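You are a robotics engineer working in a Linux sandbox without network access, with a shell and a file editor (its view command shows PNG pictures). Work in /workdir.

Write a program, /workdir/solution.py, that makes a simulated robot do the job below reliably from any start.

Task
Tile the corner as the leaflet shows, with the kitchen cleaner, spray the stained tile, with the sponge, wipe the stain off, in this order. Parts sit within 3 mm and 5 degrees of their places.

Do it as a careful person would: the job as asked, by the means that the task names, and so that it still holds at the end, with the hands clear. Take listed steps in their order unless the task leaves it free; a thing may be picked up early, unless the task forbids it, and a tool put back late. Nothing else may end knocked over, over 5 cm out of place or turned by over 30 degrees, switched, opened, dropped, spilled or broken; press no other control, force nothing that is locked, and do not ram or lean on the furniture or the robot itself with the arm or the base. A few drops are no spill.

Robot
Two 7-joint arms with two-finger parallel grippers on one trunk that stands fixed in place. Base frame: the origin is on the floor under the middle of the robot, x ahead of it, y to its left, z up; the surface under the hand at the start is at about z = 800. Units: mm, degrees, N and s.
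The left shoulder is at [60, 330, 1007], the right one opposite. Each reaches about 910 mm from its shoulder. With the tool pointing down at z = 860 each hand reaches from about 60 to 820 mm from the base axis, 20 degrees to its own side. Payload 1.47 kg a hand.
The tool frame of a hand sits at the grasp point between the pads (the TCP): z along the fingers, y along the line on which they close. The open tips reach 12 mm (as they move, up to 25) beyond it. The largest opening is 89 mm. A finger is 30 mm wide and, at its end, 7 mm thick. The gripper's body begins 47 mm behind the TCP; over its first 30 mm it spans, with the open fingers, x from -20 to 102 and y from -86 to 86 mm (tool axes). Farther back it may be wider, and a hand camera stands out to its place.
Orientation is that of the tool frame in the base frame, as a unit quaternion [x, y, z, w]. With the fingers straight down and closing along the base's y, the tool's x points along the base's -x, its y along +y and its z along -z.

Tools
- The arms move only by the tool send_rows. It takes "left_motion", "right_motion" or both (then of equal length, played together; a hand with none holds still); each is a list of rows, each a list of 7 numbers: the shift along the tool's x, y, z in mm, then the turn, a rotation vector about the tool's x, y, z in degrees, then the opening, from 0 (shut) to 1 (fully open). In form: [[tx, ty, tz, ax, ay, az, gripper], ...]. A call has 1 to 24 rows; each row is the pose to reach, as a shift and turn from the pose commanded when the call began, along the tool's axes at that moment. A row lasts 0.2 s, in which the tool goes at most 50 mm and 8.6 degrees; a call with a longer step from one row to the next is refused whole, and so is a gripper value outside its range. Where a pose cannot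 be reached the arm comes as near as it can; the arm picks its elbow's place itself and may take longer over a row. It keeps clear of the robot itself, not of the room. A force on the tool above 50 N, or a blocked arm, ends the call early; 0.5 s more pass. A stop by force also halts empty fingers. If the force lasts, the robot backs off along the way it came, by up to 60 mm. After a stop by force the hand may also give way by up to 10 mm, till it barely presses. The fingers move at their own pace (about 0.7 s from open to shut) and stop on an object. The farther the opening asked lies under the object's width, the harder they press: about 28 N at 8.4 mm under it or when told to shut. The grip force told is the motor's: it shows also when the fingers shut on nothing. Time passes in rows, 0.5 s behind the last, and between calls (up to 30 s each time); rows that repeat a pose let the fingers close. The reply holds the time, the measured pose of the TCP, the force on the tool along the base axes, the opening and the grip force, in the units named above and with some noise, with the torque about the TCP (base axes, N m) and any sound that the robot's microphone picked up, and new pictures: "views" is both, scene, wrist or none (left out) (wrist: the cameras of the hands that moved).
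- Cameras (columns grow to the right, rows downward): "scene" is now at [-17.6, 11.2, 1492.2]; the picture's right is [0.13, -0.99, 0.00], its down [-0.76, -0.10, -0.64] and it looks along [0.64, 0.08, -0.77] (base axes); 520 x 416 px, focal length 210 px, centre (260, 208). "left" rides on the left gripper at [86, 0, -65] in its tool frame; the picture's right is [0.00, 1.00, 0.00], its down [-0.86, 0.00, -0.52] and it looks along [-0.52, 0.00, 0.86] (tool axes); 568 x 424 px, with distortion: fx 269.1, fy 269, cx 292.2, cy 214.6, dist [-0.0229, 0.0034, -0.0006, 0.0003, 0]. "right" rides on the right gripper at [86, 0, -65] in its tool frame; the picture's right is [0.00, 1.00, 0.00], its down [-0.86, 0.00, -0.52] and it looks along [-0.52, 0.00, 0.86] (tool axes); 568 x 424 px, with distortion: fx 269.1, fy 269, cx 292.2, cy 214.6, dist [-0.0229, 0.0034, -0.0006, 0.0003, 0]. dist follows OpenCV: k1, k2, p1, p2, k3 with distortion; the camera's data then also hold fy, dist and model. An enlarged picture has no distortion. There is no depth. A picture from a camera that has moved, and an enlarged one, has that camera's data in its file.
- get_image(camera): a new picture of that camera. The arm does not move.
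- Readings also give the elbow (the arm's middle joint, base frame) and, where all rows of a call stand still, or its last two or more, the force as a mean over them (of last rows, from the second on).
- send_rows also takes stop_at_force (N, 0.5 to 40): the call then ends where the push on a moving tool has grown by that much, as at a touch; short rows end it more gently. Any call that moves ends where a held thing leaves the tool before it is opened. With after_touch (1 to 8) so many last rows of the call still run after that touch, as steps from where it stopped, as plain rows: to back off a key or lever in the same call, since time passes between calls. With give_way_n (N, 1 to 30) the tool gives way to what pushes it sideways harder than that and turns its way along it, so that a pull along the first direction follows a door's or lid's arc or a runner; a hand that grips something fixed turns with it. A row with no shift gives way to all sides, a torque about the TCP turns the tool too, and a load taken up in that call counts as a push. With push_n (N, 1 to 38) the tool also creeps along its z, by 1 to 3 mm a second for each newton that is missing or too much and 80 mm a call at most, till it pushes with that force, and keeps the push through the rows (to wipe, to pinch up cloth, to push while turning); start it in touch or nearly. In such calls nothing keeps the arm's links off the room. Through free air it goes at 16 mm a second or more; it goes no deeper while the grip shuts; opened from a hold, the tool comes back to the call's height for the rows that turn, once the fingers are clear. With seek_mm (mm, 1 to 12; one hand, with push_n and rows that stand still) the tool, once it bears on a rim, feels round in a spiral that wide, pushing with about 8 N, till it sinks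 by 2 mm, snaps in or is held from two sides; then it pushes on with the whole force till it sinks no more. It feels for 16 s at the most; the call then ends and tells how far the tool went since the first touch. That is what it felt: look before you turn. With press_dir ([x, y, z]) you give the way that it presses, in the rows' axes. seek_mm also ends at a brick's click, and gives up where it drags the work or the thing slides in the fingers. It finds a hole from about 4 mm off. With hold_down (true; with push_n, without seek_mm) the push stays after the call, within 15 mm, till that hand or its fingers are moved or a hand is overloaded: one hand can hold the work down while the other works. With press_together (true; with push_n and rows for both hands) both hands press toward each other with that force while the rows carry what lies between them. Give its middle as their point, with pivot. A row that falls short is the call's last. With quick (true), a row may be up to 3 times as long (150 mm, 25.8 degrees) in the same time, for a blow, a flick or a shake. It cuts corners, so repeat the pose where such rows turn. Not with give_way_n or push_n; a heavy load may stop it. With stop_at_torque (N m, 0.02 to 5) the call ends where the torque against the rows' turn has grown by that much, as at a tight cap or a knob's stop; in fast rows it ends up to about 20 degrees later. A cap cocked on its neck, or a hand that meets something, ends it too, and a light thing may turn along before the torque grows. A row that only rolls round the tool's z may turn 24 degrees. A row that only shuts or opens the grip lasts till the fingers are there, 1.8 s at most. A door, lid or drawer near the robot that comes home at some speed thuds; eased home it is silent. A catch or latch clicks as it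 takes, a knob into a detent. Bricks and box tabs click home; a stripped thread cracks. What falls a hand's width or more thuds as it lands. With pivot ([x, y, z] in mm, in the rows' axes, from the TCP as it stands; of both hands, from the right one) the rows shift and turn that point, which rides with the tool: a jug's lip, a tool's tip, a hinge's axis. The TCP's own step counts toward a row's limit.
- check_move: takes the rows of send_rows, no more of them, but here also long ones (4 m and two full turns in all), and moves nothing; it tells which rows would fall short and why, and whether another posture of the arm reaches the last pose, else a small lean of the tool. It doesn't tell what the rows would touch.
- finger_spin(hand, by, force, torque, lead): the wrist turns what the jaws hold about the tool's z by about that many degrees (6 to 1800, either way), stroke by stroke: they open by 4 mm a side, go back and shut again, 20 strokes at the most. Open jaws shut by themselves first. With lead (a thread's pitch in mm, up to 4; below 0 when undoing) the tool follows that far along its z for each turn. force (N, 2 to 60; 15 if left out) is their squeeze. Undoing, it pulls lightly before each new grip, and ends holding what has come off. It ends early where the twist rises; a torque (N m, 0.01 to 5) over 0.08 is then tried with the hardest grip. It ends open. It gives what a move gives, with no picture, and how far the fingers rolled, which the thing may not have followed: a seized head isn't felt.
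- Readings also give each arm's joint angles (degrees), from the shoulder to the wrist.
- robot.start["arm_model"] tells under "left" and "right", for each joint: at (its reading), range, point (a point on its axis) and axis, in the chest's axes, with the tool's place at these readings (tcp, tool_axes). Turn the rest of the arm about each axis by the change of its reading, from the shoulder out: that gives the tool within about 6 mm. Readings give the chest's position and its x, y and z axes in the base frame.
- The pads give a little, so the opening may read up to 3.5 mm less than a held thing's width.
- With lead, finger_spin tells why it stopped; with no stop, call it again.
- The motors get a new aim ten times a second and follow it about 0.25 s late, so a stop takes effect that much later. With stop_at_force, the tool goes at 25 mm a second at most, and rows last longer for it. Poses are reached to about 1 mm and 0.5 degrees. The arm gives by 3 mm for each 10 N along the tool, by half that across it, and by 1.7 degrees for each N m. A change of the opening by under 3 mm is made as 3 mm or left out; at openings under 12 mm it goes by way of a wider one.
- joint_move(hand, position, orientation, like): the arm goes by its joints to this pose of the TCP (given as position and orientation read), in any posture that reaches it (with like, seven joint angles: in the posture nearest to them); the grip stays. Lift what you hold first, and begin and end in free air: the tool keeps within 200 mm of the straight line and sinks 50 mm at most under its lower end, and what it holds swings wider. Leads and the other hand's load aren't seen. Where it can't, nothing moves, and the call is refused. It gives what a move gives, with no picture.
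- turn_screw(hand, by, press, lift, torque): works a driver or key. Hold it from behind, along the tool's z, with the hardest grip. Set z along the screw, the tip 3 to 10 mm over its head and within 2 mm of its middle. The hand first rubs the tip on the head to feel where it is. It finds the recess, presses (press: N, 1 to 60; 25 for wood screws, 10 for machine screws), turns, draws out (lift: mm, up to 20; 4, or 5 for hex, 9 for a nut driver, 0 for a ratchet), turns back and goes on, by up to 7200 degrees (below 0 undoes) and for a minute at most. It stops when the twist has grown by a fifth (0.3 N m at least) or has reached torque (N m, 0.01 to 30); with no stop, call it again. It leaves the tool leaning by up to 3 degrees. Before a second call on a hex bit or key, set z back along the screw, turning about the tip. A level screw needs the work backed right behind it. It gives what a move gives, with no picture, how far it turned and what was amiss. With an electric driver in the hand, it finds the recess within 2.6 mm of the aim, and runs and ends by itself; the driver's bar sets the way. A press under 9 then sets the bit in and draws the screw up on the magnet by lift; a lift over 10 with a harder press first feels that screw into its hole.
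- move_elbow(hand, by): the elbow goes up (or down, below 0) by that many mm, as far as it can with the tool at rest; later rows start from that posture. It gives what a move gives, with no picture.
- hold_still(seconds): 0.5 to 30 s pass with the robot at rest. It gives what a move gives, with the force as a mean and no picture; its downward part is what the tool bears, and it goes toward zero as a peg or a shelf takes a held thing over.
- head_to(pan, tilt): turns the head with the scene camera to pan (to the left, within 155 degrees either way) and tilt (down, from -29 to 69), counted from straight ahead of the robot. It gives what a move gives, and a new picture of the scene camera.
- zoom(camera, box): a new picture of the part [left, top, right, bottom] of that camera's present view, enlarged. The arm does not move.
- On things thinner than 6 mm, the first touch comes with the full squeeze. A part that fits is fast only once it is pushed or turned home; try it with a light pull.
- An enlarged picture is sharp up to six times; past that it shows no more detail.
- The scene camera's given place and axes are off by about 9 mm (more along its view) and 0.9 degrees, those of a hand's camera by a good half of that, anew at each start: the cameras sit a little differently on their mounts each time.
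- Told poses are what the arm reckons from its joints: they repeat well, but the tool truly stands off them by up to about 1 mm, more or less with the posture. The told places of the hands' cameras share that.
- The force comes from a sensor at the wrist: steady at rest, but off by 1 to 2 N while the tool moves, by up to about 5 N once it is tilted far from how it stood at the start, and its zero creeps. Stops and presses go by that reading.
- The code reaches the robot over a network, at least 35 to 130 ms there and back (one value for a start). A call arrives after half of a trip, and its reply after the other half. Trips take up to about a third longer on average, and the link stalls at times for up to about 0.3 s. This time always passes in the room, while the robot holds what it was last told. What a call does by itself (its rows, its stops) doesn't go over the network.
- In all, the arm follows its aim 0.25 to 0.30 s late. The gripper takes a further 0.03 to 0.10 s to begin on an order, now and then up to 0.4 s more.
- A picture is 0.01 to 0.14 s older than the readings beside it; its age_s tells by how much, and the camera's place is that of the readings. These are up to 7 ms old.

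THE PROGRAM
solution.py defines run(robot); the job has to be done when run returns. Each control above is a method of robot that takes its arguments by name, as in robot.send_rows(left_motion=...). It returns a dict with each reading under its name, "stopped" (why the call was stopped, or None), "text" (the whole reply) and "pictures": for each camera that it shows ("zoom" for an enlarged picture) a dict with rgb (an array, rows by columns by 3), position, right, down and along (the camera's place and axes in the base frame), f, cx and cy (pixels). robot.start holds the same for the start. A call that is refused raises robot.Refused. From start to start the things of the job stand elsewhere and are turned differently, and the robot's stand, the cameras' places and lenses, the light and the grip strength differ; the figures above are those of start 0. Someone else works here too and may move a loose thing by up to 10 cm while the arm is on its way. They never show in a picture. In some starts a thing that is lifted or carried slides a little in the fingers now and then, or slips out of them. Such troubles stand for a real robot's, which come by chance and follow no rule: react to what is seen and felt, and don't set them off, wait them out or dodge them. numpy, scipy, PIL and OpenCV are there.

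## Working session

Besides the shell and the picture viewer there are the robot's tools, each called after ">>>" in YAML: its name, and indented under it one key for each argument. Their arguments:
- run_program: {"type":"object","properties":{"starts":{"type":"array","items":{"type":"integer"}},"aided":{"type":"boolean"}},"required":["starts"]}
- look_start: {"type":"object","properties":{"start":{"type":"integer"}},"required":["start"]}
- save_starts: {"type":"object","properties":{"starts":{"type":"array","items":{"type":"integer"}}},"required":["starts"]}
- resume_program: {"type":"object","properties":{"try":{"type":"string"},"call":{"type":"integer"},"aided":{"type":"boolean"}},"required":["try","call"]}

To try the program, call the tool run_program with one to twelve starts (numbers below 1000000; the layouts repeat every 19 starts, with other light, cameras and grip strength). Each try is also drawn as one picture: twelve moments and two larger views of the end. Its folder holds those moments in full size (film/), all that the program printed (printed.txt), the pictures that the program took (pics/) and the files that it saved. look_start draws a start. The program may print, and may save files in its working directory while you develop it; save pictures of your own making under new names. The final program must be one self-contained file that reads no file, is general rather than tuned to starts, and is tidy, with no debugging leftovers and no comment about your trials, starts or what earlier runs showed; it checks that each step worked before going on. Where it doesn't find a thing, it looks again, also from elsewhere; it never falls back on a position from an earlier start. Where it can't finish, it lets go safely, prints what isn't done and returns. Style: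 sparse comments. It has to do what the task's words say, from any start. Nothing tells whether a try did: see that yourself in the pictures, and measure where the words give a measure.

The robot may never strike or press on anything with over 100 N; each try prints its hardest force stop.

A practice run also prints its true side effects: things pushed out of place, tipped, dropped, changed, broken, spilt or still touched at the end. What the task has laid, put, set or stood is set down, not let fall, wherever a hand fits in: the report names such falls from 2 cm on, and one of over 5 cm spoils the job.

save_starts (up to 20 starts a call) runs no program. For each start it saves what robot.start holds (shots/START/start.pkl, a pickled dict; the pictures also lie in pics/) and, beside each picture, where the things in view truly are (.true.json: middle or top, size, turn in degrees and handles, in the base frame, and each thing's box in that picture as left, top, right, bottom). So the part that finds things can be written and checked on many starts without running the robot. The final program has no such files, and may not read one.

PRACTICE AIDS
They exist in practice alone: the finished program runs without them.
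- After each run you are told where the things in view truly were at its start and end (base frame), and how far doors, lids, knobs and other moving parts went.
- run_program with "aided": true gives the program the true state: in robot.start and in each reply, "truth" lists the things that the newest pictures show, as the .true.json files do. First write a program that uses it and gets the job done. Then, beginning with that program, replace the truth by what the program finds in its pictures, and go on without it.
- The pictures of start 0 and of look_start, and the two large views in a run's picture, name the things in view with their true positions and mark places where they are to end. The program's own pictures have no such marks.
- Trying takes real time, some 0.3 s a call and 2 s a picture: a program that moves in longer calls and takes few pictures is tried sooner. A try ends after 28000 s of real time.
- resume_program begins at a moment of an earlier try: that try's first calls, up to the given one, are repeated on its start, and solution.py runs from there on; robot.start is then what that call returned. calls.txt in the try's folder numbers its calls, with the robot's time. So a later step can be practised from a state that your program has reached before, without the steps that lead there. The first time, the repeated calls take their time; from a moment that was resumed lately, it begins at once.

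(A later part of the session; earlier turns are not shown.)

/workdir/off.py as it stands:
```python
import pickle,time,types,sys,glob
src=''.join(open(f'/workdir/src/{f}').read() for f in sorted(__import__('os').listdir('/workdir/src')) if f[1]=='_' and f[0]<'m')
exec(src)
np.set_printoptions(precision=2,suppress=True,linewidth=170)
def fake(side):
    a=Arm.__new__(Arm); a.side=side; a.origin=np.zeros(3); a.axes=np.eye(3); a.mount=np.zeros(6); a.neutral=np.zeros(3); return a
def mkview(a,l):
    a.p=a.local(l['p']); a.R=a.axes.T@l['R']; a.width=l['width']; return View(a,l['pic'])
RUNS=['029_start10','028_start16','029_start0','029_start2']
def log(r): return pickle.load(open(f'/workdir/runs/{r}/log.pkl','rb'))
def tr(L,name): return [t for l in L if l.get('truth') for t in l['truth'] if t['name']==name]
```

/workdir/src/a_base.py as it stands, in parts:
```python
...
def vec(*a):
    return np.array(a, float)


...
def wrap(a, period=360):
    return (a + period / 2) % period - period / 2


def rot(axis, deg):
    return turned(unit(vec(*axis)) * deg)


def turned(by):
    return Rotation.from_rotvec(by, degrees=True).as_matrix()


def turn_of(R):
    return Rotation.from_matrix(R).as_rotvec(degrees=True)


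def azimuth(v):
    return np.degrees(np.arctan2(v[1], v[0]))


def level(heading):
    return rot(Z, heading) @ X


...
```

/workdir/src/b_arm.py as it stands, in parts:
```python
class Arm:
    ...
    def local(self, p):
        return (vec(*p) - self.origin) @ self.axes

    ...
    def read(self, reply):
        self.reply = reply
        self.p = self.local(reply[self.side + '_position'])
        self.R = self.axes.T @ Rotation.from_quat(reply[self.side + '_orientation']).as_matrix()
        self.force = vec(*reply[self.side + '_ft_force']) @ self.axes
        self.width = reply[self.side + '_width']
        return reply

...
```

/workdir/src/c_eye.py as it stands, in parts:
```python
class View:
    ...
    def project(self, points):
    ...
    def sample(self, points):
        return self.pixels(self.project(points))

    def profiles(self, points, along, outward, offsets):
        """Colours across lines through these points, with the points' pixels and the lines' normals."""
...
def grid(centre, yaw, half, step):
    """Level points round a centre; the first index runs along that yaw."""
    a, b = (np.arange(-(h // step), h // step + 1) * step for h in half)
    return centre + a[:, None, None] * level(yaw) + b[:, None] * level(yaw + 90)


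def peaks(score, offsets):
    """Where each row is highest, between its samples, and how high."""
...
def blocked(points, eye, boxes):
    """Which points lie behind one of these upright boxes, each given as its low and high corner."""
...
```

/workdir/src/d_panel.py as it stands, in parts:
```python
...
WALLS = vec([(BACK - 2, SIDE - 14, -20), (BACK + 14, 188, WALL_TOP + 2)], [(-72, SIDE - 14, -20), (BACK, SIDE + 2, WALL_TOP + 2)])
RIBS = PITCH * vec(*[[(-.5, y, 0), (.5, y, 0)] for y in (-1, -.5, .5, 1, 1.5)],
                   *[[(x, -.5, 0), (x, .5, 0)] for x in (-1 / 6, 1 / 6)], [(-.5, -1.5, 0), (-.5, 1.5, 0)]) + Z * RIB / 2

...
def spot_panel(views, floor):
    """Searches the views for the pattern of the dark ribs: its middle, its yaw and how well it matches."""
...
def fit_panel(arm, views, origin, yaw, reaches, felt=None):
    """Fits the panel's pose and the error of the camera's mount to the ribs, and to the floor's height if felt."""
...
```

```bash
cd /workdir && sed -i 's/\]) + Z \* RIB \/ 2$/]) + Z * RIB \/ 3/' src/d_panel.py && cat > src/e_faces.py <<'E'
WEIGHTS = vec(1, 1.6, 1.6).astype('f4')


def rectangles(view, size, centre, half, yaws, wanted, step=1.5):
    """Level rectangles of this size with four clear edges and the wanted colour, best first, as (score, middle, yaw)."""
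    def mean(image, a, b):
        return cv2.blur(image, (int(b / step) // 2 * 2 + 1, int(a / step) // 2 * 2 + 1))

    found, gap = [], 2
    for yaw in yaws:
        c, s = abs(level(yaw)[:2])
        table = grid(centre, yaw, (c * half[0] + s * half[1] + size[0] / 2 + 9, s * half[0] + c * half[1] + size[1] / 2 + 9), step)
        colours = view.sample(table)
        seen = np.isfinite(colours[..., :1]).astype('f4')
        colours = np.nan_to_num(colours)
        edges = []
        for i in (0, 1):
            both = np.roll(seen, gap, i) * np.roll(seen, -gap, i)
            jump = (np.roll(colours, gap, i) - np.roll(colours, -gap, i)) * both * WEIGHTS
            box = (0, size[1] * 0.7) if i == 0 else (size[0] * 0.85, 0)
            share = mean(both, *box)
            strength = np.linalg.norm(mean(jump, *box), axis=2) / np.maximum(share, 0.5)
            strength = np.maximum(strength, 0.15 * (share < 0.3))
            edges += [np.roll(strength, round(k * size[i] / 2 / step), i) for k in (-1, 1)]
        inner = size[0] - 8, size[1] - 6
        share = mean(seen, *inner)[..., None]
        inside = mean(colours, *inner) / np.maximum(share, 0.1)
        spread = mean(colours[..., 1:] ** 2, *inner) / np.maximum(share, 0.1) - inside[..., 1:] ** 2
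        score = np.sqrt(np.tanh(np.array(edges) / 0.6).prod(0)) ** 0.5 * np.exp(-spread.sum(2) / 0.02)
        score *= (share[..., 0] > 0.85) & wanted(inside - view.arm.neutral) & (abs(table - centre)[..., :2] <= half).all(2)
        for at in zip(*np.nonzero((score > 0.15) & (score == ndimage.maximum_filter(score, 9)))):
            found.append((score[at], table[at], yaw))
    best = []
    for item in sorted(found, key=lambda item: -item[0]):
        if all((abs((item[1] - p) @ rot(Z, yaw))[:2] > vec(*size) * 0.6 + 5).any() for _, p, yaw in best):
            best.append(item)
    return best


def fit_face(views, size, middle, R, give, reaches=(5, 3, 2)):
    """Fits a rectangle's pose to its edges, trusting its height and tilt to about `give` (mm, degrees).

    Returns the pose and the share of each edge that was found where the pose has it."""
    points, outward, number = [], [], []
    for i, (d, length, width) in enumerate([(X, *size), (-X, *size), (Y, *size[::-1]), (-Y, *size[::-1])]):
        span = max(width / 2 - 5, 1)
        for s in np.linspace(-span, span, 14 if i > 1 else 8):
            points.append(d * length / 2 + np.cross(Z, d) * s)
            outward.append(d)
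            number.append(i)
    points, outward, number = vec(*points), vec(*outward), np.array(number)
    state = np.zeros(6)
    for reach in reaches:
        turn, seen, visible = R @ turned(state[3:]), [], []
        placed = middle + state[:3] + points @ turn.T
        for view in views:
            scale = view.scale(placed)
            inward = np.where(number > 1, min(reach, size[1] / 2 - 2.5), reach)
            offsets = np.linspace(-inward * scale - 1, reach * scale + 1, 33).T
            (first, uv, n), (inner, *_), (outer, *_) = (
                view.profiles(placed, np.cross(Z, outward) @ turn.T, outward @ turn.T, offsets + d) for d in (-2.5, -0.9, 0.9))
            passed = np.fmax.accumulate(np.linalg.norm((first - first[:, :1]) * WEIGHTS, axis=2), 1)
            at, height = peaks(np.linalg.norm((outer - inner) * WEIGHTS, axis=2) * np.exp(-(passed / 0.25) ** 2), offsets)
            clear = np.isfinite(outer[:, 16, 0]) & ~blocked(placed, view.eye, WALLS)
            ok = clear & (height > 0.05)
            seen.append((view, points[ok], (uv + at[:, None] * n)[ok], n[ok] / scale[ok, None], number[ok]))
            visible.append(number[clear])

        def misfit(s):
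            edges = [((view.project(middle + s[:3] + p @ (R @ turned(s[3:])).T) - uv) * n).sum(1) for view, p, uv, n, _ in seen]
            return np.concatenate([*edges, s / (30, 30, give[0], give[1], give[1], 30)])

        fit = optimize.least_squares(misfit, state, loss='cauchy', f_scale=max(reach / 5, 0.4))
        state = fit.x
    good = np.concatenate([item[4] for item in seen])[abs(fit.fun[:-6]) < 0.8]
    share = np.bincount(good, minlength=4) / np.maximum(np.bincount(np.concatenate(visible), minlength=4), 4)
    return middle + state[:3], R @ turned(state[3:]), share


def glazed(colour):
    return (abs(colour[..., 1]) < 0.22) & (abs(colour[..., 2]) < 0.15)


def green(colour):
    return colour[..., 2] > 0.25


E
cat >> off.py <<'E'
def calibrated(r,side,L=None):
    L=L or log(r); a=fake(side)
    V=[mkview(a,l) for l in L if l['side']==side and l['tag']=='calib']
    s,o,y=spot_panel(V[:1],835); o,y,q=fit_panel(a,V[:1],o,y,(8,4)); o,y,q=fit_panel(a,V,o,y,(12,8,4,2,1.5))
    a.origin=o; a.axes=rot(Z,y)
    v=mkview(a,[l for l in L if l['side']==side and l['tag']=='calib'][0])
    a.neutral=np.nanmedian(v.sample(grid(np.zeros(3),0,(50,160),4)),(0,1))
    return a
def glob_(a,p): return a.origin+a.axes@p
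E
cat > t.py <<'E'
from off import *
for r in RUNS:
    L=log(r)
    for side in ('left','right'):
        a=calibrated(r,side,L); print(r,side,a.neutral,a.origin[2])
        for l in L:
            if l['side']!=side or l['tag']!='tile': continue
            t=min([t for t in l['truth'] if 'floor tile' in t['name']],key=lambda t:np.linalg.norm(vec(*t['centre'])-l['p'])); c=vec(*t['centre'])+Z*5
            v=mkview(a,l); t0=time.time(); size=t['size'][:2]
            F=rectangles(v,size,vec(*a.p[:2],-6),(40,40),range(0,180,5),glazed)
            sc,p,yaw=F[0]; t1=time.time()-t0
            p,R,sh=fit_face([v],size,p,rot(Z,yaw),(10,.1))
            print('  ',size[1],[round(float(f[0]),2) for f in F],glob_(a,p)-c,round(p[2],1),round(wrap(azimuth(a.axes@R[:,0])-t['yaw'],180),1),sh,round(t1,2),round(time.time()-t0,2))
E
python3 t.py
```

```text
029_start10 left [4.79 0.01 0.04] 834.4426510651963
   55.0 [0.89] [-0.06  0.5  -0.88] -6.3 -0.0 [1. 1. 1. 1.] 0.12 0.14
   55.0 [0.87] [ 0.21  0.69 -0.52] -6.0 0.2 [1. 1. 1. 1.] 0.13 0.14
   36.0 [0.72] [-1.11  0.69 -3.22] -8.7 0.1 [1.   1.   0.86 1.  ] 0.11 0.13
   36.0 [0.72] [-1.2   0.67 -2.98] -8.4 0.2 [1.   1.   0.93 1.  ] 0.12 0.13
029_start10 right [ 4.58 -0.03  0.03] 835.9652092634191
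   36.0 [0.84] [-0.35 -1.83 -2.1 ] -9.1 0.2 [0.5 1.  1.  1. ] 0.11 0.13
   55.0 [0.91] [0.16 0.22 1.1 ] -5.9 0.1 [1. 1. 1. 1.] 0.13 0.14
   55.0 [0.9] [0.06 0.03 0.47] -6.5 0.1 [1. 1. 1. 1.] 0.12 0.14
028_start16 left [4.63 0.12 0.05] 835.097926617716
   55.0 [0.9] [ 0.77  1.67 -0.46] -6.6 -0.0 [1. 1. 1. 1.] 0.12 0.14
   55.0 [0.82] [ 0.1   1.34 -0.93] -7.0 -0.1 [1. 1. 1. 1.] 0.13 0.14
   36.0 [0.68] [-0.7   0.74 -3.15] -9.2 0.5 [0.88 1.   1.   0.57] 0.11 0.13
   36.0 [0.7] [-0.74  1.29 -3.42] -9.5 0.1 [1.   1.   1.   0.57] 0.11 0.13
028_start16 right [4.61 0.06 0.06] 835.1853207153007
   36.0 [0.79] [-0.74 -0.4  -1.87] -8.1 0.3 [0.62 1.   1.   1.  ] 0.12 0.13
   55.0 [0.91] [-0.88  0.48  0.16] -6.0 0.4 [1. 1. 1. 1.] 0.13 0.15
   55.0 [0.88] [-0.76  0.8   0.14] -6.0 0.4 [1. 1. 1. 1.] 0.13 0.15
029_start0 left [ 4.58 -0.02  0.03] 833.9562727649975
   55.0 [0.9] [-0.98 -0.05 -1.52] -6.5 -0.3 [1. 1. 1. 1.] 0.12 0.14
   55.0 [0.83] [-0.3   0.23 -1.  ] -6.0 -0.1 [1. 1. 1. 1.] 0.12 0.14
   36.0 [0.71] [-1.26  0.5  -2.49] -7.4 0.1 [0.88 1.   1.   0.93] 0.11 0.13
   36.0 [0.67] [-1.67  0.28 -3.56] -8.5 0.2 [1.   1.   0.93 0.64] 0.11 0.13
029_start0 right [4.68 0.   0.02] 834.5777061390427
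   36.0 [0.83] [-0.63 -0.44 -2.71] -8.3 0.6 [0.62 1.   1.   0.93] 0.11 0.13
   55.0 [0.91] [-0.02  0.26 -0.87] -6.4 0.6 [1. 1. 1. 1.] 0.13 0.14
   55.0 [0.92] [0.7  0.43 0.23] -5.3 0.5 [1. 1. 1. 1.] 0.13 0.14
029_start2 left [ 4.62 -0.02  0.03] 833.2506490016085
   55.0 [0.88] [-0.48  0.84 -1.16] -5.4 0.0 [1. 1. 1. 1.] 0.12 0.14
   55.0 [0.85] [-0.62  0.3  -1.57] -5.8 0.2 [1. 1. 1. 1.] 0.12 0.14
   36.0 [0.71] [-1.81  0.85 -3.3 ] -7.6 0.0 [1.   1.   0.86 1.  ] 0.11 0.12
   36.0 [0.7, 0.17] [-1.54  0.62 -3.61] -7.9 0.2 [1.   1.   1.   0.86] 0.11 0.13
029_start2 right [4.56 0.03 0.05] 836.7231886711281
   36.0 [0.79] [ 0.22 -0.6  -0.57] -8.3 0.3 [0.88 1.   1.   1.  ] 0.11 0.13
   55.0 [0.89] [-0.19  0.39  1.64] -6.1 0.4 [1. 1. 1. 1.] 0.13 0.15
   55.0 [0.88] [-0.09  0.27  1.51] -6.2 0.4 [1. 1. 1. 1.] 0.13 0.14
```

```bash
cd /workdir && cat > t.py <<'E'
from off import *
for r in RUNS:
    L=log(r)
    for side in ('left','right'):
        a=calibrated(r,side,L); print(r,side)
        for l in L:
            if l['side']!=side or 'pic' not in l: continue
            v=mkview(a,l); t0=time.time()
            if l['tag']=='tile':
                t=min([t for t in l['truth'] if 'floor tile' in t['name']],key=lambda t:np.linalg.norm(vec(*t['centre'])-l['p'])); c=vec(*t['centre'])+Z*5; size=t['size'][:2]
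                if size[1]>50: continue
                size=(113,35.7)
                p,R,sh=fit_face([v],size,vec(*a.local(c)[:2],-6),rot(Z,t['yaw']),(.01,.1)); print('   grey',glob_(a,p)-c,sh)
            if l['tag']=='survey' or l['tag']=='calib' and l is [m for m in L if m['side']==side and m['tag']=='calib'][0]:
                for size in ((113,55),(113,35.7)):
                    F=rectangles(v,size,vec(-40,0,-6),(200,420),range(0,180,6),glazed,2)
                    print('  ',l['tag'],size[1],[(round(float(s),2),*p[:2].round().astype(int).tolist(),y) for s,p,y in F[:7]],round(time.time()-t0,1))
            if l['tag'] in('rack','skirt'):
                F=rectangles(v,(113,9),vec(0,-300,81),(140,60),range(80,101,2),glazed)
                out=[]
                for s,p,y in F[:5]:
                    p,R,sh=fit_face([v],(113,9),p,rot(Z,y),(.01,.1),(3,2)); out.append((round(float(s),2),*p[:2].round(1).tolist(),round(float(azimuth(R[:,0])),1),round(float(sh.min()),1)))
                print('  ',l['tag'],out,round(time.time()-t0,1))
            if l['tag'] in('far','sponge'):
                F=rectangles(v,(90,60),vec(280,-330,-3),(200,250),range(0,180,6),green,2)
                s,p,y=F[0]; p,R,sh=fit_face([v],(90,60),p,rot(Z,y),(.01,.1)); c=vec(*tr(L,'sponge')[0]['centre'])
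                print('  ',l['tag'],[round(float(f[0]),2) for f in F],glob_(a,p)-c,azimuth(R[:,0]).round(1),sh,round(time.time()-t0,1))
E
python3 t.py
```

```text
029_start10 left
   survey 55 [(0.86, -114, 270, 0), (0.85, -142, 140, 90), (0.68, -40, -4, 90), (0.66, -142, -150, 90), (0.65, 4, -154, 0), (0.62, 6, -96, 0), (0.49, 4, 90, 0)] 1.4
   survey 35.7 [(0.79, -142, -6, 90), (0.71, 30, 250, 0), (0.7, 30, 320, 0), (0.57, -40, -4, 90), (0.55, 0, -4, 90), (0.52, 37, -4, 96), (0.52, -134, 140, 90)] 3.0
   calib 55 [(0.91, -114, 268, 0), (0.91, -142, -154, 90), (0.87, -142, 140, 90), (0.75, 6, -152, 0), (0.62, 4, -94, 0), (0.6, 4, 144, 0), (0.6, -40, 0, 90)] 1.3
   calib 35.7 [(0.76, 30, 248, 0), (0.72, -142, -8, 90), (0.65, 30, 318, 0), (0.6, 46, 0, 90), (0.54, 0, 0, 90), (0.53, -114, 268, 18), (0.52, -143, 140, 102)] 2.6
   grey [-0.16  0.76 -0.56] [1.   0.38 0.79 1.  ]
   grey [-0.4   0.68 -0.56] [1.   0.12 0.93 1.  ]
029_start10 right
   survey 55 [(0.9, -142, -302, 90), (0.85, -142, -154, 90), (0.76, 4, 156, 0), (0.73, -40, 4, 90), (0.69, 4, 96, 0), (0.67, -142, 136, 90), (0.63, 4, -148, 0)] 1.4
   survey 35.7 [(0.8, -142, -8, 90), (0.66, -2, 4, 90), (0.6, -40, 4, 90), (0.59, -240, -371, 84), (0.52, -143, -301, 78), (0.5, 4, -78, 0), (0.48, -142, -154, 78)] 2.9
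   calib 55 [(0.91, -140, 138, 90), (0.9, -144, -156, 90), (0.86, 4, -150, 0), (0.78, 4, 154, 0), (0.67, -40, 0, 90), (0.67, 4, 94, 0), (0.59, 4, -92, 0)] 1.4
   calib 35.7 [(0.78, 32, 248, 0), (0.74, -142, -10, 90), (0.67, 46, 0, 90), (0.58, 0, 0, 90), (0.54, -30, 1, 84), (0.54, -142, -154, 78), (0.5, -142, 138, 78)] 2.8
   grey [-0.26  0.45  0.97] [0.75 0.5  0.93 1.  ]
   rack [(0.85, -19.0, -301.6, 89.9, 1.0), (0.75, -66.7, -302.3, 90.0, 0.0), (0.7, 75.9, -317.1, 90.2, 0.0), (0.46, 71.1, -299.0, 82.5, 0.0), (0.46, 28.2, -353.5, 89.3, 0.0)] 0.2
   rack [(0.75, 27.9, -309.7, 89.2, 0.2), (0.69, 77.2, -302.3, 89.4, 0.0), (0.66, -67.4, -301.9, 90.0, 0.0), (0.56, -19.7, -291.0, 89.7, 0.0), (0.45, 65.1, -299.2, 90.0, 0.0)] 0.2
   skirt [(0.75, 28.8, -300.8, 90.0, 0.0), (0.61, -66.0, -301.5, 90.0, 0.0), (0.44, 76.4, -354.3, 90.2, 0.0), (0.39, 66.9, -293.7, 90.3, 0.0), (0.32, 44.0, -292.9, 100.2, 0.1)] 0.2
   skirt [(0.83, 30.0, -301.5, 89.9, 0.9), (0.54, -64.4, -290.6, 89.7, 0.0), (0.49, -97.9, -271.9, 86.7, 0.0), (0.38, 67.9, -259.6, 91.7, 0.0), (0.36, 126.6, -284.6, 83.5, 0.0)] 0.2
   far [0.77] [-2.09  1.29 16.97] 75.0 [0.88 0.   0.93 0.  ] 0.6
   far [0.78] [ 0.12 -2.3  16.97] 75.1 [0.   1.   0.   0.93] 0.7
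   sponge [0.79] [-1.8  -0.88 16.97] 75.2 [0.   1.   0.93 0.  ] 0.7
028_start16 left
   survey 55 [(0.94, -144, -152, 90), (0.89, -116, 268, 0), (0.88, -142, 138, 90), (0.58, -40, -4, 90), (0.54, 4, 150, 0), (0.54, 4, 90, 0), (0.45, 48, 4, 90)] 1.3
   survey 35.7 [(0.77, -142, -8, 90), (0.71, 30, 248, 0), (0.56, 44, 4, 90), (0.56, -143, -153, 102), (0.54, 8, 4, 90), (0.5, -143, 139, 78), (0.49, -116, 268, 168)] 2.6
   calib 55 [(0.87, -144, 140, 90), (0.87, -114, 266, 0), (0.85, 4, -152, 0), (0.77, 4, -94, 0), (0.69, -40, 0, 90), (0.67, -144, -152, 90), (0.67, 4, 152, 0)] 1.3
   calib 35.7 [(0.77, 30, 248, 0), (0.75, -144, -8, 90), (0.69, 32, 318, 0), (0.68, 46, -2, 90), (0.61, -116, 267, 18), (0.59, 4, -2, 90), (0.58, -32, 0, 90)] 2.7
   grey [-0.01  0.48  0.1 ] [0.88 0.   0.93 0.57]
   grey [-0.06  1.04  0.1 ] [1.  0.  1.  0.5]
028_start16 right
   survey 55 [(0.88, -144, -300, 90), (0.88, -144, -154, 90), (0.73, 6, 102, 0), (0.59, -40, 8, 90), (0.47, 68, -290, 90), (0.38, 20, -310, 84), (0.36, 144, -315, 84)] 1.3
   survey 35.7 [(0.82, -144, -6, 90), (0.52, 6, 144, 0), (0.49, -40, 8, 90), (0.48, 6, 99, 168), (0.47, -144, -301, 72), (0.46, -144, -153, 72), (0.44, 106, -349, 174)] 2.7
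   calib 55 [(0.91, -142, 138, 90), (0.9, -142, -154, 90), (0.76, 4, -150, 0), (0.72, 4, 154, 0), (0.66, 4, 94, 0), (0.58, -40, 0, 90), (0.58, 4, -92, 0)] 1.4
   calib 35.7 [(0.75, 32, 248, 0), (0.72, -142, -10, 90), (0.61, 46, 2, 90), (0.52, 4, 0, 90), (0.52, -142, -155, 102), (0.5, -142, 138, 78), (0.48, -40, 0, 90)] 2.9
   grey [-0.72  0.13  0.19] [0.12 1.   1.   1.  ]
   rack [(0.83, -20.1, -301.4, 89.9, 0.0), (0.81, -67.8, -301.7, 89.8, 0.9), (0.68, 75.8, -302.1, 89.4, 0.0), (0.45, 27.4, -334.9, 89.5, 0.0), (0.37, -80.7, -293.4, 95.9, 0.0)] 0.2
   rack [(0.7, 26.3, -302.0, 90.1, 0.0), (0.69, -68.9, -300.7, 89.9, 0.0), (0.62, 73.9, -300.6, 89.6, 0.0), (0.54, -20.9, -290.7, 89.5, 0.0), (0.36, 33.5, -302.0, 96.3, 0.0)] 0.2
   skirt [(0.62, 26.6, -301.0, 90.1, 0.0), (0.6, -68.1, -301.1, 90.1, 0.0), (0.51, 73.9, -287.7, 90.3, 0.0), (0.46, -30.0, -262.2, 90.0, 0.0), (0.41, 64.6, -292.8, 90.3, 0.0)] 0.2
   skirt [(0.77, 28.1, -301.5, 90.1, 0.9), (0.54, -122.9, -314.3, 81.2, 0.1), (0.51, -66.3, -290.6, 89.7, 0.0), (0.51, -109.4, -301.6, 80.2, 0.1), (0.38, -99.5, -336.9, 98.5, 0.0)] 0.2
   far [0.77] [-2.2  -1.24 16.19] 25.0 [0.12 1.   0.14 0.93] 0.7Traceback (most recent call last):
  File "/workdir/t.py", line 26, in <module>
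    s,p,y=F[0]; p,R,sh=fit_face([v],(90,60),p,rot(Z,y),(.01,.1)); c=vec(*tr(L,'sponge')[0]['centre'])
          ~^^^
IndexError: list index out of range
```

```bash
cd /workdir && cat > t.py <<'E'
from off import *
def box(x0,x1,w,z0,z1): return vec(*[(x,y,z) for x in (x0,x1) for y in (-w/2,w/2) for z in (z0,z1)])
def drum(r,z0,z1): return vec(*[level(a)*r+Z*z for a in range(0,360,30) for z in (z0,z1)])
parts=[(drum(16,208,228),1),(box(43.5,58,14,252,266),1),(box(35,45.5,12,201,240),1),(box(-39,43.5,24,238,270),0),(drum(12.7,185,208),0)]
ims=[]
for r in RUNS:
    L=log(r); a=calibrated(r,'right',L)
    t=tr(L,'kitchen cleaner')[0]; az=wrap(t['yaw']+180); c=vec(*t['centre'][:2],800)-2.7*level(az); row=[]
    for l in L:
        if l['tag'] in('far','bottle'):
            v=mkview(a,l); S=4 if l['tag']=='bottle' else 6; h=180//S
            u0=(v.project(a.local(c+Z*235)).round().astype(int)-h).clip(0)
            im=cv2.resize(l['pic']['rgb'][u0[1]:u0[1]+2*h,u0[0]:u0[0]+2*h],None,fx=S,fy=S,interpolation=cv2.INTER_CUBIC); im=np.clip(im*1.3,0,255).astype('u1')
            for P,o in parts:
                uv=(v.project((c+P@rot(Z,az).T-a.origin)@a.axes)-u0+.5)*S-.5
                cv2.polylines(im,[cv2.convexHull(uv.round().astype('i4'))],True,(0,255,0) if o else (0,0,255),1)
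            row.append(im)
    ims.append(np.hstack(row))
cv2.imwrite('v/a.png',np.vstack(ims)[...,::-1])
E
python3 t.py; ls runs/007_start13/pics/*.png
```

```text
runs/007_start13/pics/000_left.png
runs/007_start13/pics/000_right.png
runs/007_start13/pics/000_scene.png
runs/007_start13/pics/005_right.png
runs/007_start13/pics/006_zoom.png
runs/007_start13/pics/007_zoom.png
runs/007_start13/pics/009_right.png
runs/007_start13/pics/010_zoom.png
runs/007_start13/pics/012_right.png
runs/007_start13/pics/013_zoom.png
runs/007_start13/pics/016_right.png
runs/007_start13/pics/017_zoom.png
runs/007_start13/pics/019_right.png
runs/007_start13/pics/020_zoom.png
runs/007_start13/pics/023_right.png
runs/007_start13/pics/024_zoom.png
```

View /workdir/v/a.png

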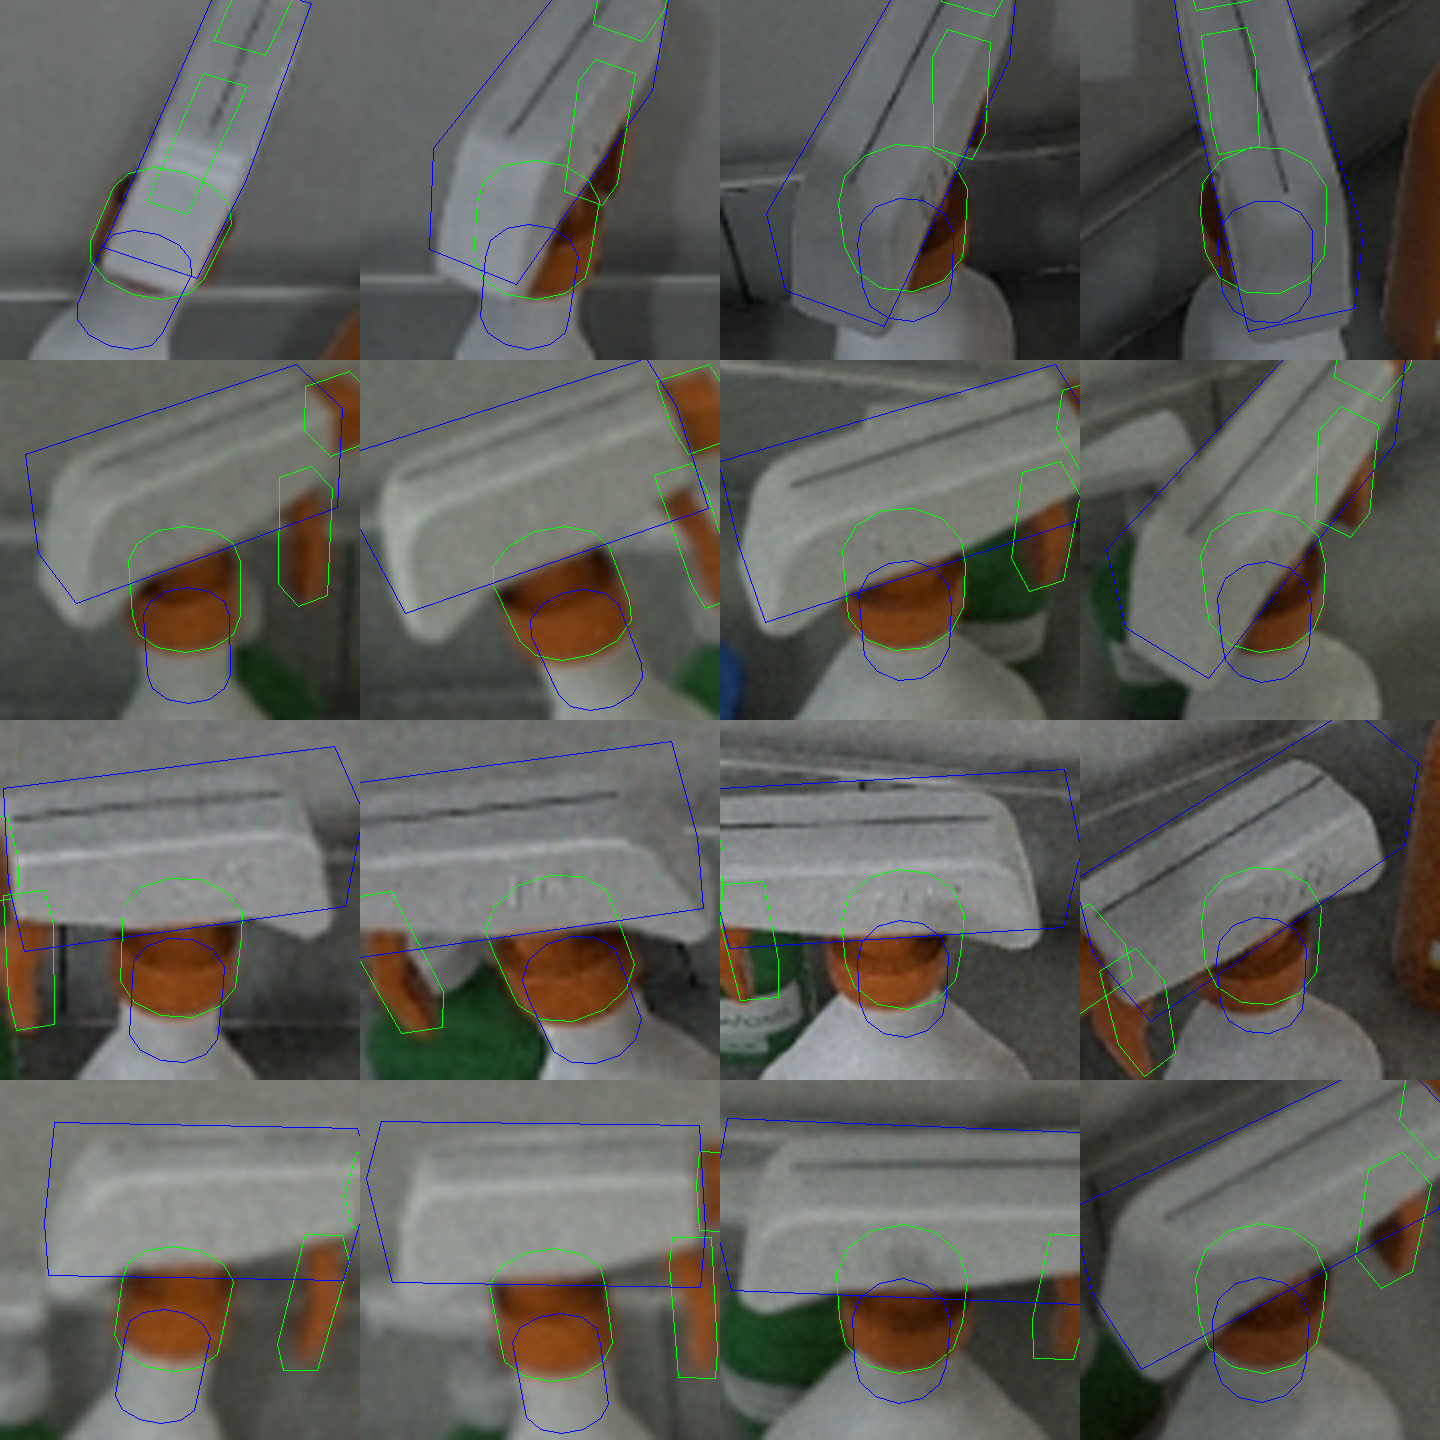

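```bash
cd /workdir && cat > t.py <<'E'
from off import *
def prism(w,*o): return vec(*[(x,y,z) for x,z in o for y in (-w/2,w/2)])
def drum(*rings): return vec(*[level(a)*r+Z*z for a in range(0,360,30) for r,z in rings])
G=dict(cr=16.5,cz0=208,cz1=226,tr=14,nw=14,nx=58,nz0=252,nz1=266,tw=12,tx0=36,tx1=45,tx2=40,tx3=45,tz=201,hw=24,hx=43.5,hz=270,hzf=243,hzb=230,hxb=-39)
def model(g):
    return [(drum((12.7,185),(12.7,208)),0),(drum((g['cr'],g['cz0']),(g['cr'],g['cz1']),(g['tr'],240)),1),
      (prism(g['tw'],(g['tx0'],243),(g['tx1'],243),(g['tx3'],g['tz']),(g['tx2'],g['tz'])),1),
      (prism(g['nw'],(43,g['nz0']),(43,g['nz1']),(g['nx'],g['nz0']),(g['nx'],g['nz1'])),1),
      (prism(g['hw'],(g['hxb'],g['hzb']),(-29,262),(-20,g['hz']-1),(g['hx'],g['hz']),(g['hx'],g['hzf'])),0)]
def orange(v):
    c=v.colours-v.arm.neutral
    return np.clip((c[...,1]-.55)/.4,0,1)*np.clip(((c[...,1]-2*c[...,2])/2-.25)/.15,0,1)
def score(V,parts,c,az,show=None):
    hit=tot=0; R=rot(Z,az)
    for v in V:
        P=parts if (v.eye-c)@R[:,0]<43 else parts[:3]+[parts[4],parts[3]]
        U=[v.project(c+p@R.T) for p,_ in P]; lo=np.vstack(U).min(0).astype(int).clip(0)-6; lo=lo.clip(0); hi=(np.vstack(U).max(0).astype(int)+7).clip(0,(568,424))
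        o=v.o[lo[1]:hi[1],lo[0]:hi[0]]; S=3
        m=np.zeros((o.shape[0]*S,o.shape[1]*S,2),'u1')
        for u,(_,k) in zip(U,P): cv2.fillConvexPoly(m,cv2.convexHull((((u-lo+.5)*S-.5)*16).astype('i4')),(255*k,255),shift=4)
        m=cv2.resize(m,o.shape[::-1],interpolation=cv2.INTER_AREA)/255
        near=cv2.dilate(m[...,1],np.ones((9,9)))
        hit+=2*(m[...,0]*o).sum(); tot+=(m[...,0]**2+o*o*near).sum()
        if show is not None: show.append(cv2.resize(np.dstack([m[...,0],o,m[...,1]*.4]),(300,300),interpolation=cv2.INTER_NEAREST))
    return hit/tot
D=[]
for r in RUNS:
    L=log(r); a=calibrated(r,'right',L)
    t=tr(L,'kitchen cleaner')[0]; az=wrap(t['yaw']+180); c=a.local(vec(*t['centre'][:2],800)-2.7*level(az)); az-=azimuth(a.axes[:,0])
    V=[mkview(a,l) for l in L if l['tag'] in('far','bottle')]
    for v in V: v.o=orange(v)
    D.append([V,c,az,np.zeros(4)])
def tot(g): p=model(g); return np.mean([score(V,p,c+d[:3],az+d[3]) for V,c,az,d in D])
for it in range(3):
    for e in D:
        V,c,az,d=e; p=model(G)
        e[3]=optimize.minimize(lambda d:-score(V,p,c+d[:3],az+d[3])+2e-3*(d@d),d,method='Nelder-Mead',options=dict(initial_simplex=d+np.vstack([np.zeros(4),np.eye(4)*1.5]),xatol=.1,fatol=1e-3)).x
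    best=tot(G)
    for k in G:
        for st in (1,-1):
            while True:
                g=dict(G); g[k]+=st*(1 if it<2 else .5); s=tot(g)
                if s>best+3e-4: best,G=s,g
                else: break
    print(round(best,3),G,[e[3].round(1).tolist() for e in D])
show=[]
for V,c,az,d in D: score(V,model(G),c+d[:3],az+d[3],show)
cv2.imwrite('v/a.png',(np.vstack([np.hstack(show[i:i+4]) for i in range(0,16,4)])[...,::-1]*255).astype('u1'))
E
time python3 t.py
```

```text
0.922 {'cr': 15.5, 'cz0': 208, 'cz1': 226, 'tr': 11, 'nw': 13, 'nx': 58, 'nz0': 251, 'nz1': 265, 'tw': 11, 'tx0': 36, 'tx1': 45, 'tx2': 41, 'tx3': 45, 'tz': 201, 'hw': 25, 'hx': 43.5, 'hz': 270, 'hzf': 245, 'hzb': 229, 'hxb': -40} [[-0.3, 0.4, -0.0, -0.1], [1.4, 1.5, -0.7, -0.1], [0.6, 3.0, -0.6, 0.5], [1.4, -1.0, 1.1, 0.2]]
0.927 {'cr': 15.5, 'cz0': 208, 'cz1': 226, 'tr': 11, 'nw': 13, 'nx': 58, 'nz0': 251, 'nz1': 265, 'tw': 10, 'tx0': 36, 'tx1': 45, 'tx2': 41, 'tx3': 45, 'tz': 201, 'hw': 25, 'hx': 43.5, 'hz': 270, 'hzf': 245, 'hzb': 229, 'hxb': -41} [[-0.5, 0.3, 0.5, -0.2], [0.9, 1.4, -0.5, 0.0], [0.8, 2.8, -0.9, -0.0], [1.0, -0.9, 1.6, 0.5]]
0.928 {'cr': 15.5, 'cz0': 208, 'cz1': 226, 'tr': 11, 'nw': 13, 'nx': 58, 'nz0': 251, 'nz1': 265, 'tw': 10, 'tx0': 36, 'tx1': 45, 'tx2': 41, 'tx3': 45, 'tz': 201, 'hw': 25, 'hx': 43.5, 'hz': 269.5, 'hzf': 245, 'hzb': 229, 'hxb': -41} [[-0.7, 0.4, 0.6, -0.2], [0.9, 1.4, -0.5, 0.0], [0.5, 2.9, -0.7, -0.1], [1.0, -0.9, 1.6, 0.5]]
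real	0m5.413s
user	0m5.280s
sys	0m0.402s
```

View /workdir/v/a.png

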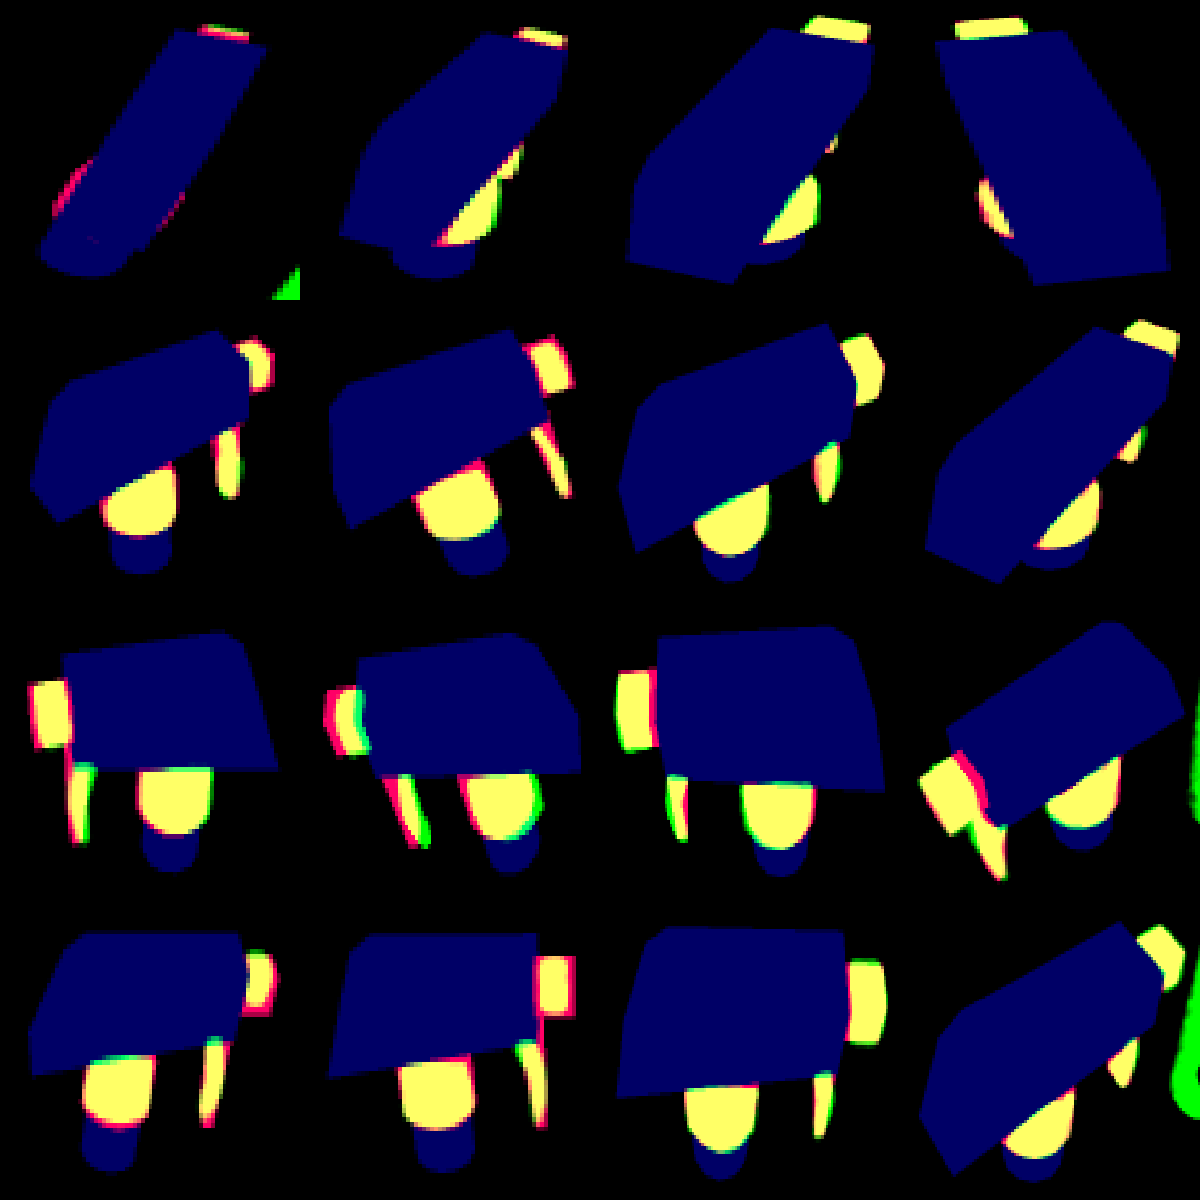

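```bash
cd /workdir && python3 - <<'E'
s=open('src/e_faces.py').read()
s=s[:s.index('def green')]
s=s.replace('''            edges = [((view.project(middle + s[:3] + p @ (R @ turned(s[3:])).T) - uv) * n).sum(1) for view, p, uv, n, _ in seen]''','''            edges = [((view.project(middle + R @ s[:3] + p @ (R @ turned(s[3:])).T) - uv) * n).sum(1) for view, p, uv, n, _ in seen]''')
s=s.replace("placed = middle + state[:3] +","placed = middle + R @ state[:3] +").replace("return middle + state[:3], R","return middle + R @ state[:3], R")
s=s.replace("s / (30, 30, give[0], give[1], give[1], 30)","s / (30, 30, *give)")
s=s.replace('''"""Fits a rectangle's pose to its edges, trusting its height and tilt to about `give` (mm, degrees).''','''"""Fits a rectangle's pose to its edges; `give` is how freely it may shift along its normal and turn about its axes.''')
open('src/e_faces.py','w').write(s)
E
cat > src/f_things.py <<'E'
def spot_standing(view, centre, half):
    """The top middle of the glaze of the nearest tile that stands facing the view, or None."""
    table = grid(centre, 0, half, 1.5)

    def colour(offsets):
        colours = view.sample(table.reshape(-1, 1, 3) + offsets)
        count = np.isfinite(colours).sum(1)
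        return (np.nansum(colours, 1) / np.where(count > 3, count, np.nan)).reshape(table.shape)

    down, along = -Z * np.linspace(10, 85, 10)[:, None], Y * np.linspace(-48, 48, 10)[:, None]
    sides = [np.linalg.norm((colour(down + s * Y * 54) - colour(down + s * Y * 59)) * WEIGHTS, axis=2) for s in (1, -1)]
    top = colour(along + X * 4.5)
    edges = [np.linalg.norm((top - colour(along + d)) * WEIGHTS, axis=2) for d in (X * 13, -Z * 7)]
    score = np.nan_to_num(np.tanh(np.array(sides + edges) / 0.3).prod(0) ** 0.25) * glazed(top - view.arm.neutral)
    good = (score > max(0.35, 0.7 * score.max())) & (score == ndimage.maximum_filter(score, 15))
    return table[good][0] if good.any() else None


def stain(view, middle, R):
    """How many square mm of the face of a skirting tile are speckled dark."""
    a, b = np.meshgrid(np.arange(-50, 50.0), np.arange(-32, 42.0))
    colours = view.sample(middle + a[..., None] * R[:, 0] + b[..., None] * R[:, 1])
    light = np.nan_to_num(colours[..., 0], nan=np.nanmedian(colours[..., 0]))
    return int((cv2.morphologyEx(light, cv2.MORPH_BLACKHAT, np.ones((9, 9))) > 0.1).sum())


def orange(colour):
    return np.clip((colour[..., 1] - 0.55) / 0.4, 0, 1) * np.clip((colour[..., 1] / 2 - colour[..., 2] - 0.25) / 0.15, 0, 1)


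def green(colour):
    return (colour[..., 2] > 0.2) & (colour[..., 2] - colour[..., 1] / 2 > 0.2)


def patches(view, wanted, centre, half):
    """Patches of a colour on the level plane through that centre: their points, 2 mm apart, and whether they are seen whole."""
    table = grid(centre, 0, half, 2)
    colours = view.sample(table) - view.arm.neutral
    unseen = ndimage.binary_dilation(np.isnan(colours[..., 0]), border_value=1)
    labels, count = ndimage.label(wanted(colours) > 0.4)
    return [(table[labels == i], not unseen[labels == i].any())
            for i in np.nonzero(np.bincount(labels.ravel()) > 6)[0] if i]


def spot_sponge(view, centre, half):
    """The middle and yaw of the sponge's green top, or None."""
    for points, whole in patches(view, green, centre, half):
        middle, (a, b), yaw = cv2.minAreaRect(points[:, :2].astype('f4'))
        if whole and 78 < max(a, b) < 104 and 50 < min(a, b) < 72 and 4 * len(points) > 0.88 * a * b:
            return vec(*middle, centre[2]), yaw + 90 * (a < b)
    return None


def prism(width, *outline):
    return vec(*[(x, y, z) for x, z in outline for y in (-width / 2, width / 2)])


def drum(*rings):
    return vec(*[level(a) * r + Z * z for a in range(0, 360, 30) for r, z in rings])


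# The cleaner's neck, collar, trigger, nozzle and head, from the middle of its foot, and which of them are orange.
CLEANER = [(drum((12.7, 185), (12.7, 208)), 0), (drum((15.5, 208), (15.5, 226), (11, 240)), 1),
           (prism(10, (36, 243), (45, 243), (45, 201), (41, 201)), 1),
           (prism(13, (43, 251), (43, 265), (58, 251), (58, 265)), 1),
           (prism(25, (-41, 229), (-29, 262), (-20, 269), (43.5, 270), (43.5, 245)), 0)]


def likeness(views, foot, heading):
    """How well a cleaner standing there, its nozzle to that heading, explains the orange in the views (0 to 1)."""
    R, common, total = rot(Z, heading), 0, 50
    for view in views:
        order = (0, 1, 2, 3, 4) if (view.eye - foot) @ R[:, 0] < 43 else (0, 1, 2, 4, 3)
        outlines = [view.project(foot + CLEANER[i][0] @ R.T) for i in order]
        low, high = (np.vstack(outlines).min(0).astype(int) - 6).clip(0), (np.vstack(outlines).max(0).astype(int) + 7).clip(0)
        window = slice(low[1], high[1]), slice(low[0], high[0])
        free = view.free[window]
        if not free.size:
            total += 200
            continue
        seen = orange(view.colours[window] - view.arm.neutral) * free
        drawn = np.zeros((free.shape[0] * 3, free.shape[1] * 3, 2), 'u1')
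        for uv, i in zip(outlines, order):
            cv2.fillConvexPoly(drawn, cv2.convexHull(((uv - low) * 48 + 16).astype('i4')), (255 * CLEANER[i][1], 255), shift=4)
        paint, body = cv2.resize(drawn, free.shape[::-1], interpolation=cv2.INTER_AREA).transpose(2, 0, 1) / 255
        common += 2 * (paint * seen).sum()
        total += (paint ** 2 * free + seen ** 2 * np.maximum(body, 0.5 * cv2.dilate(body, np.ones((9, 9))))).sum()
    return common / total


def spot_cleaner(views, centre, half):
    """The foot and nozzle heading of the cleaner, tried round every small orange patch, or None."""
    guesses = []
    for view in views:
        for points, _ in patches(view, orange, centre + Z * 260, vec(*half) + 60):
            if len(points) < 250:
                tries = [np.r_[points.mean(0) - Z * 260 - level(h) * 51, h] for h in range(0, 360, 12)]
                guesses.append(max(((likeness(views, t[:3], t[3]), t) for t in tries), key=lambda guess: guess[0]))
    fits = [optimize.minimize(lambda s: 1e-3 * (s[2] - centre[2]) ** 2 - likeness(views, s[:3], s[3]), t, method='Nelder-Mead',
                              options={'initial_simplex': t + 4 * np.eye(5, 4, -1), 'xatol': 0.2, 'fatol': 0.002})
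            for _, t in sorted(guesses, key=lambda guess: -guess[0])[:3]]
    best = min(fits, key=lambda fit: fit.fun, default=None)
    if best is None or best.fun > -0.6:
        return None
    return best.x[:3], wrap(best.x[3])


E
cat > t.py <<'E'
from off import *
mn=optimize.minimize
def spy(*a,**k):
    f=mn(*a,**k); print(round(-f.fun,2),end=' '); return f
optimize.minimize=spy
for r in RUNS:
    L=log(r); a=calibrated(r,'right',L); print(r)
    t=tr(L,'kitchen cleaner')[0]; az=wrap(t['yaw']+180); c=a.local(vec(*t['centre'][:2],800)-2.7*level(az)); az-=azimuth(a.axes[:,0])
    for tag in ('far','bottle'):
        V=[mkview(a,l) for l in L if l['tag']==tag]; t0=time.time()
        f=spot_cleaner(V,vec(400,-350,-35),(250,300)); print(tag,f and (f[0]-c,wrap(f[1]-az).round(1)),round(time.time()-t0,1))
    for l in L:
        if l['side']!='right' or 'pic' not in l: continue
        v=mkview(a,l); t0=time.time()
        if l['tag'] in('far','sponge'):
            f=spot_sponge(v,vec(280,-330,-3),(250,300)); print('  sponge',f and (glob_(a,f[0])-tr(L,'sponge')[0]['centre'],f[1]),round(time.time()-t0,1))
        if l['tag']=='rack':
            p=spot_standing(v,vec(0,-300,81),(130,50))
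            m,R,sh=fit_face([v],(113,105),p-Z*52.5,vec(-Y,Z,-X).T,(10,.3,10,.3))
            print('  rack',p,glob_(a,m+X*4.5)-tr(L,'stained tile')[0]['centre'],turn_of(R.T@vec(-Y,Z,-X).T),sh,stain(v,m,R),round(time.time()-t0,1))
E
time python3 t.py
```

```text
029_start10
0.29 0.3 0.77 far (array([-0.75, -0.14,  1.16]), np.float64(0.4)) 0.4
0.42 0.42 0.28 bottle None 0.4
  rack [ -70.5 -301.5   81. ] [ 0.53 -0.69  6.13] [-3.11 -0.08  0.  ] [0.38 0.38 0.93 0.79] 121 0.1
  rack [ -70.5 -301.5   81. ] [0.69 0.28 1.18] [-2.32 -0.08  0.01] [0.75 1.   1.   0.86] 458 0.1
  sponge (array([-0.92, -0.54, 16.97]), 75.25643920898438) 0.0
  sponge (array([-1.16, -1.41, 16.97]), 75.0685806274414) 0.0
  sponge (array([ 0.41, -0.09, 16.97]), 75.25643920898438) 0.0
028_start16
0.9 0.9 0.58 far (array([ 0.92,  1.35, -1.04]), np.float64(0.8)) 0.3
0.96 0.96 0.42 bottle (array([ 1.13,  1.58, -0.24]), np.float64(-0.3)) 0.4
  rack [ -72. -303.   81.] [0.64 0.15 6.26] [-3.44  0.15  0.  ] [0.25 0.38 0.86 0.79] 55 0.1
  rack [ -72.  -301.5   81. ] [ 1.15  0.14 -0.6 ] [-2.32  0.41 -0.01] [1.   0.88 1.   0.86] 363 0.1
  sponge (array([-2.14, -0.69, 16.19]), 24.304548263549805) 0.0
  sponge None 0.0
  sponge (array([-0.15,  0.71, 16.19]), 24.775142669677734) 0.0
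029_start0
0.92 0.92 0.54 far (array([ 2.71,  0.88, -2.96]), np.float64(-0.0)) 0.6
0.93 0.93 0.52 bottle (array([ 0.38,  4.39, -0.77]), np.float64(0.0)) 0.4
  rack [-124.5 -285.    81. ] [-45.45  18.13 -58.15] [-0.02 -0.13  0.  ] [0.25 0.25 0.86 0.  ] 168 0.1
  rack [ -72.  -301.5   81. ] [1.25 0.69 1.07] [-2.31 -0.1  -0.01] [0.62 1.   0.79 0.86] 441 0.1
  sponge (array([-1.43, -2.52, 15.58]), 3.012787342071533) 0.0
  sponge None 0.0
  sponge (array([ 0.4 , -0.53, 15.58]), 3.1798300743103027) 0.0
029_start2
0.89 0.89 0.57 far (array([ 2.41, -0.57,  1.27]), np.float64(1.8)) 0.4
0.96 0.96 0.63 bottle (array([ 1.07, -1.29,  1.31]), np.float64(0.6)) 0.4
  rack [ -73.5 -301.5   81. ] [ 1.36 -1.48  5.32] [-3.37  0.11 -0.01] [0.38 0.25 0.86 0.57] 1 0.1
  rack [ -73.5 -301.5   81. ] [1.46 0.41 0.15] [-1.93  0.04 -0.03] [1.   0.88 1.   0.86] 375 0.1
  sponge (array([-0.47, -2.25, 17.72]), 126.8698959350586) 0.0
  sponge (array([-2.03, -3.17, 17.72]), 127.40535736083984) 0.0
  sponge (array([ 0.47, -0.52, 17.72]), 126.86989974975586) 0.0
real	0m7.433s
user	0m7.383s
sys	0m0.354s
```

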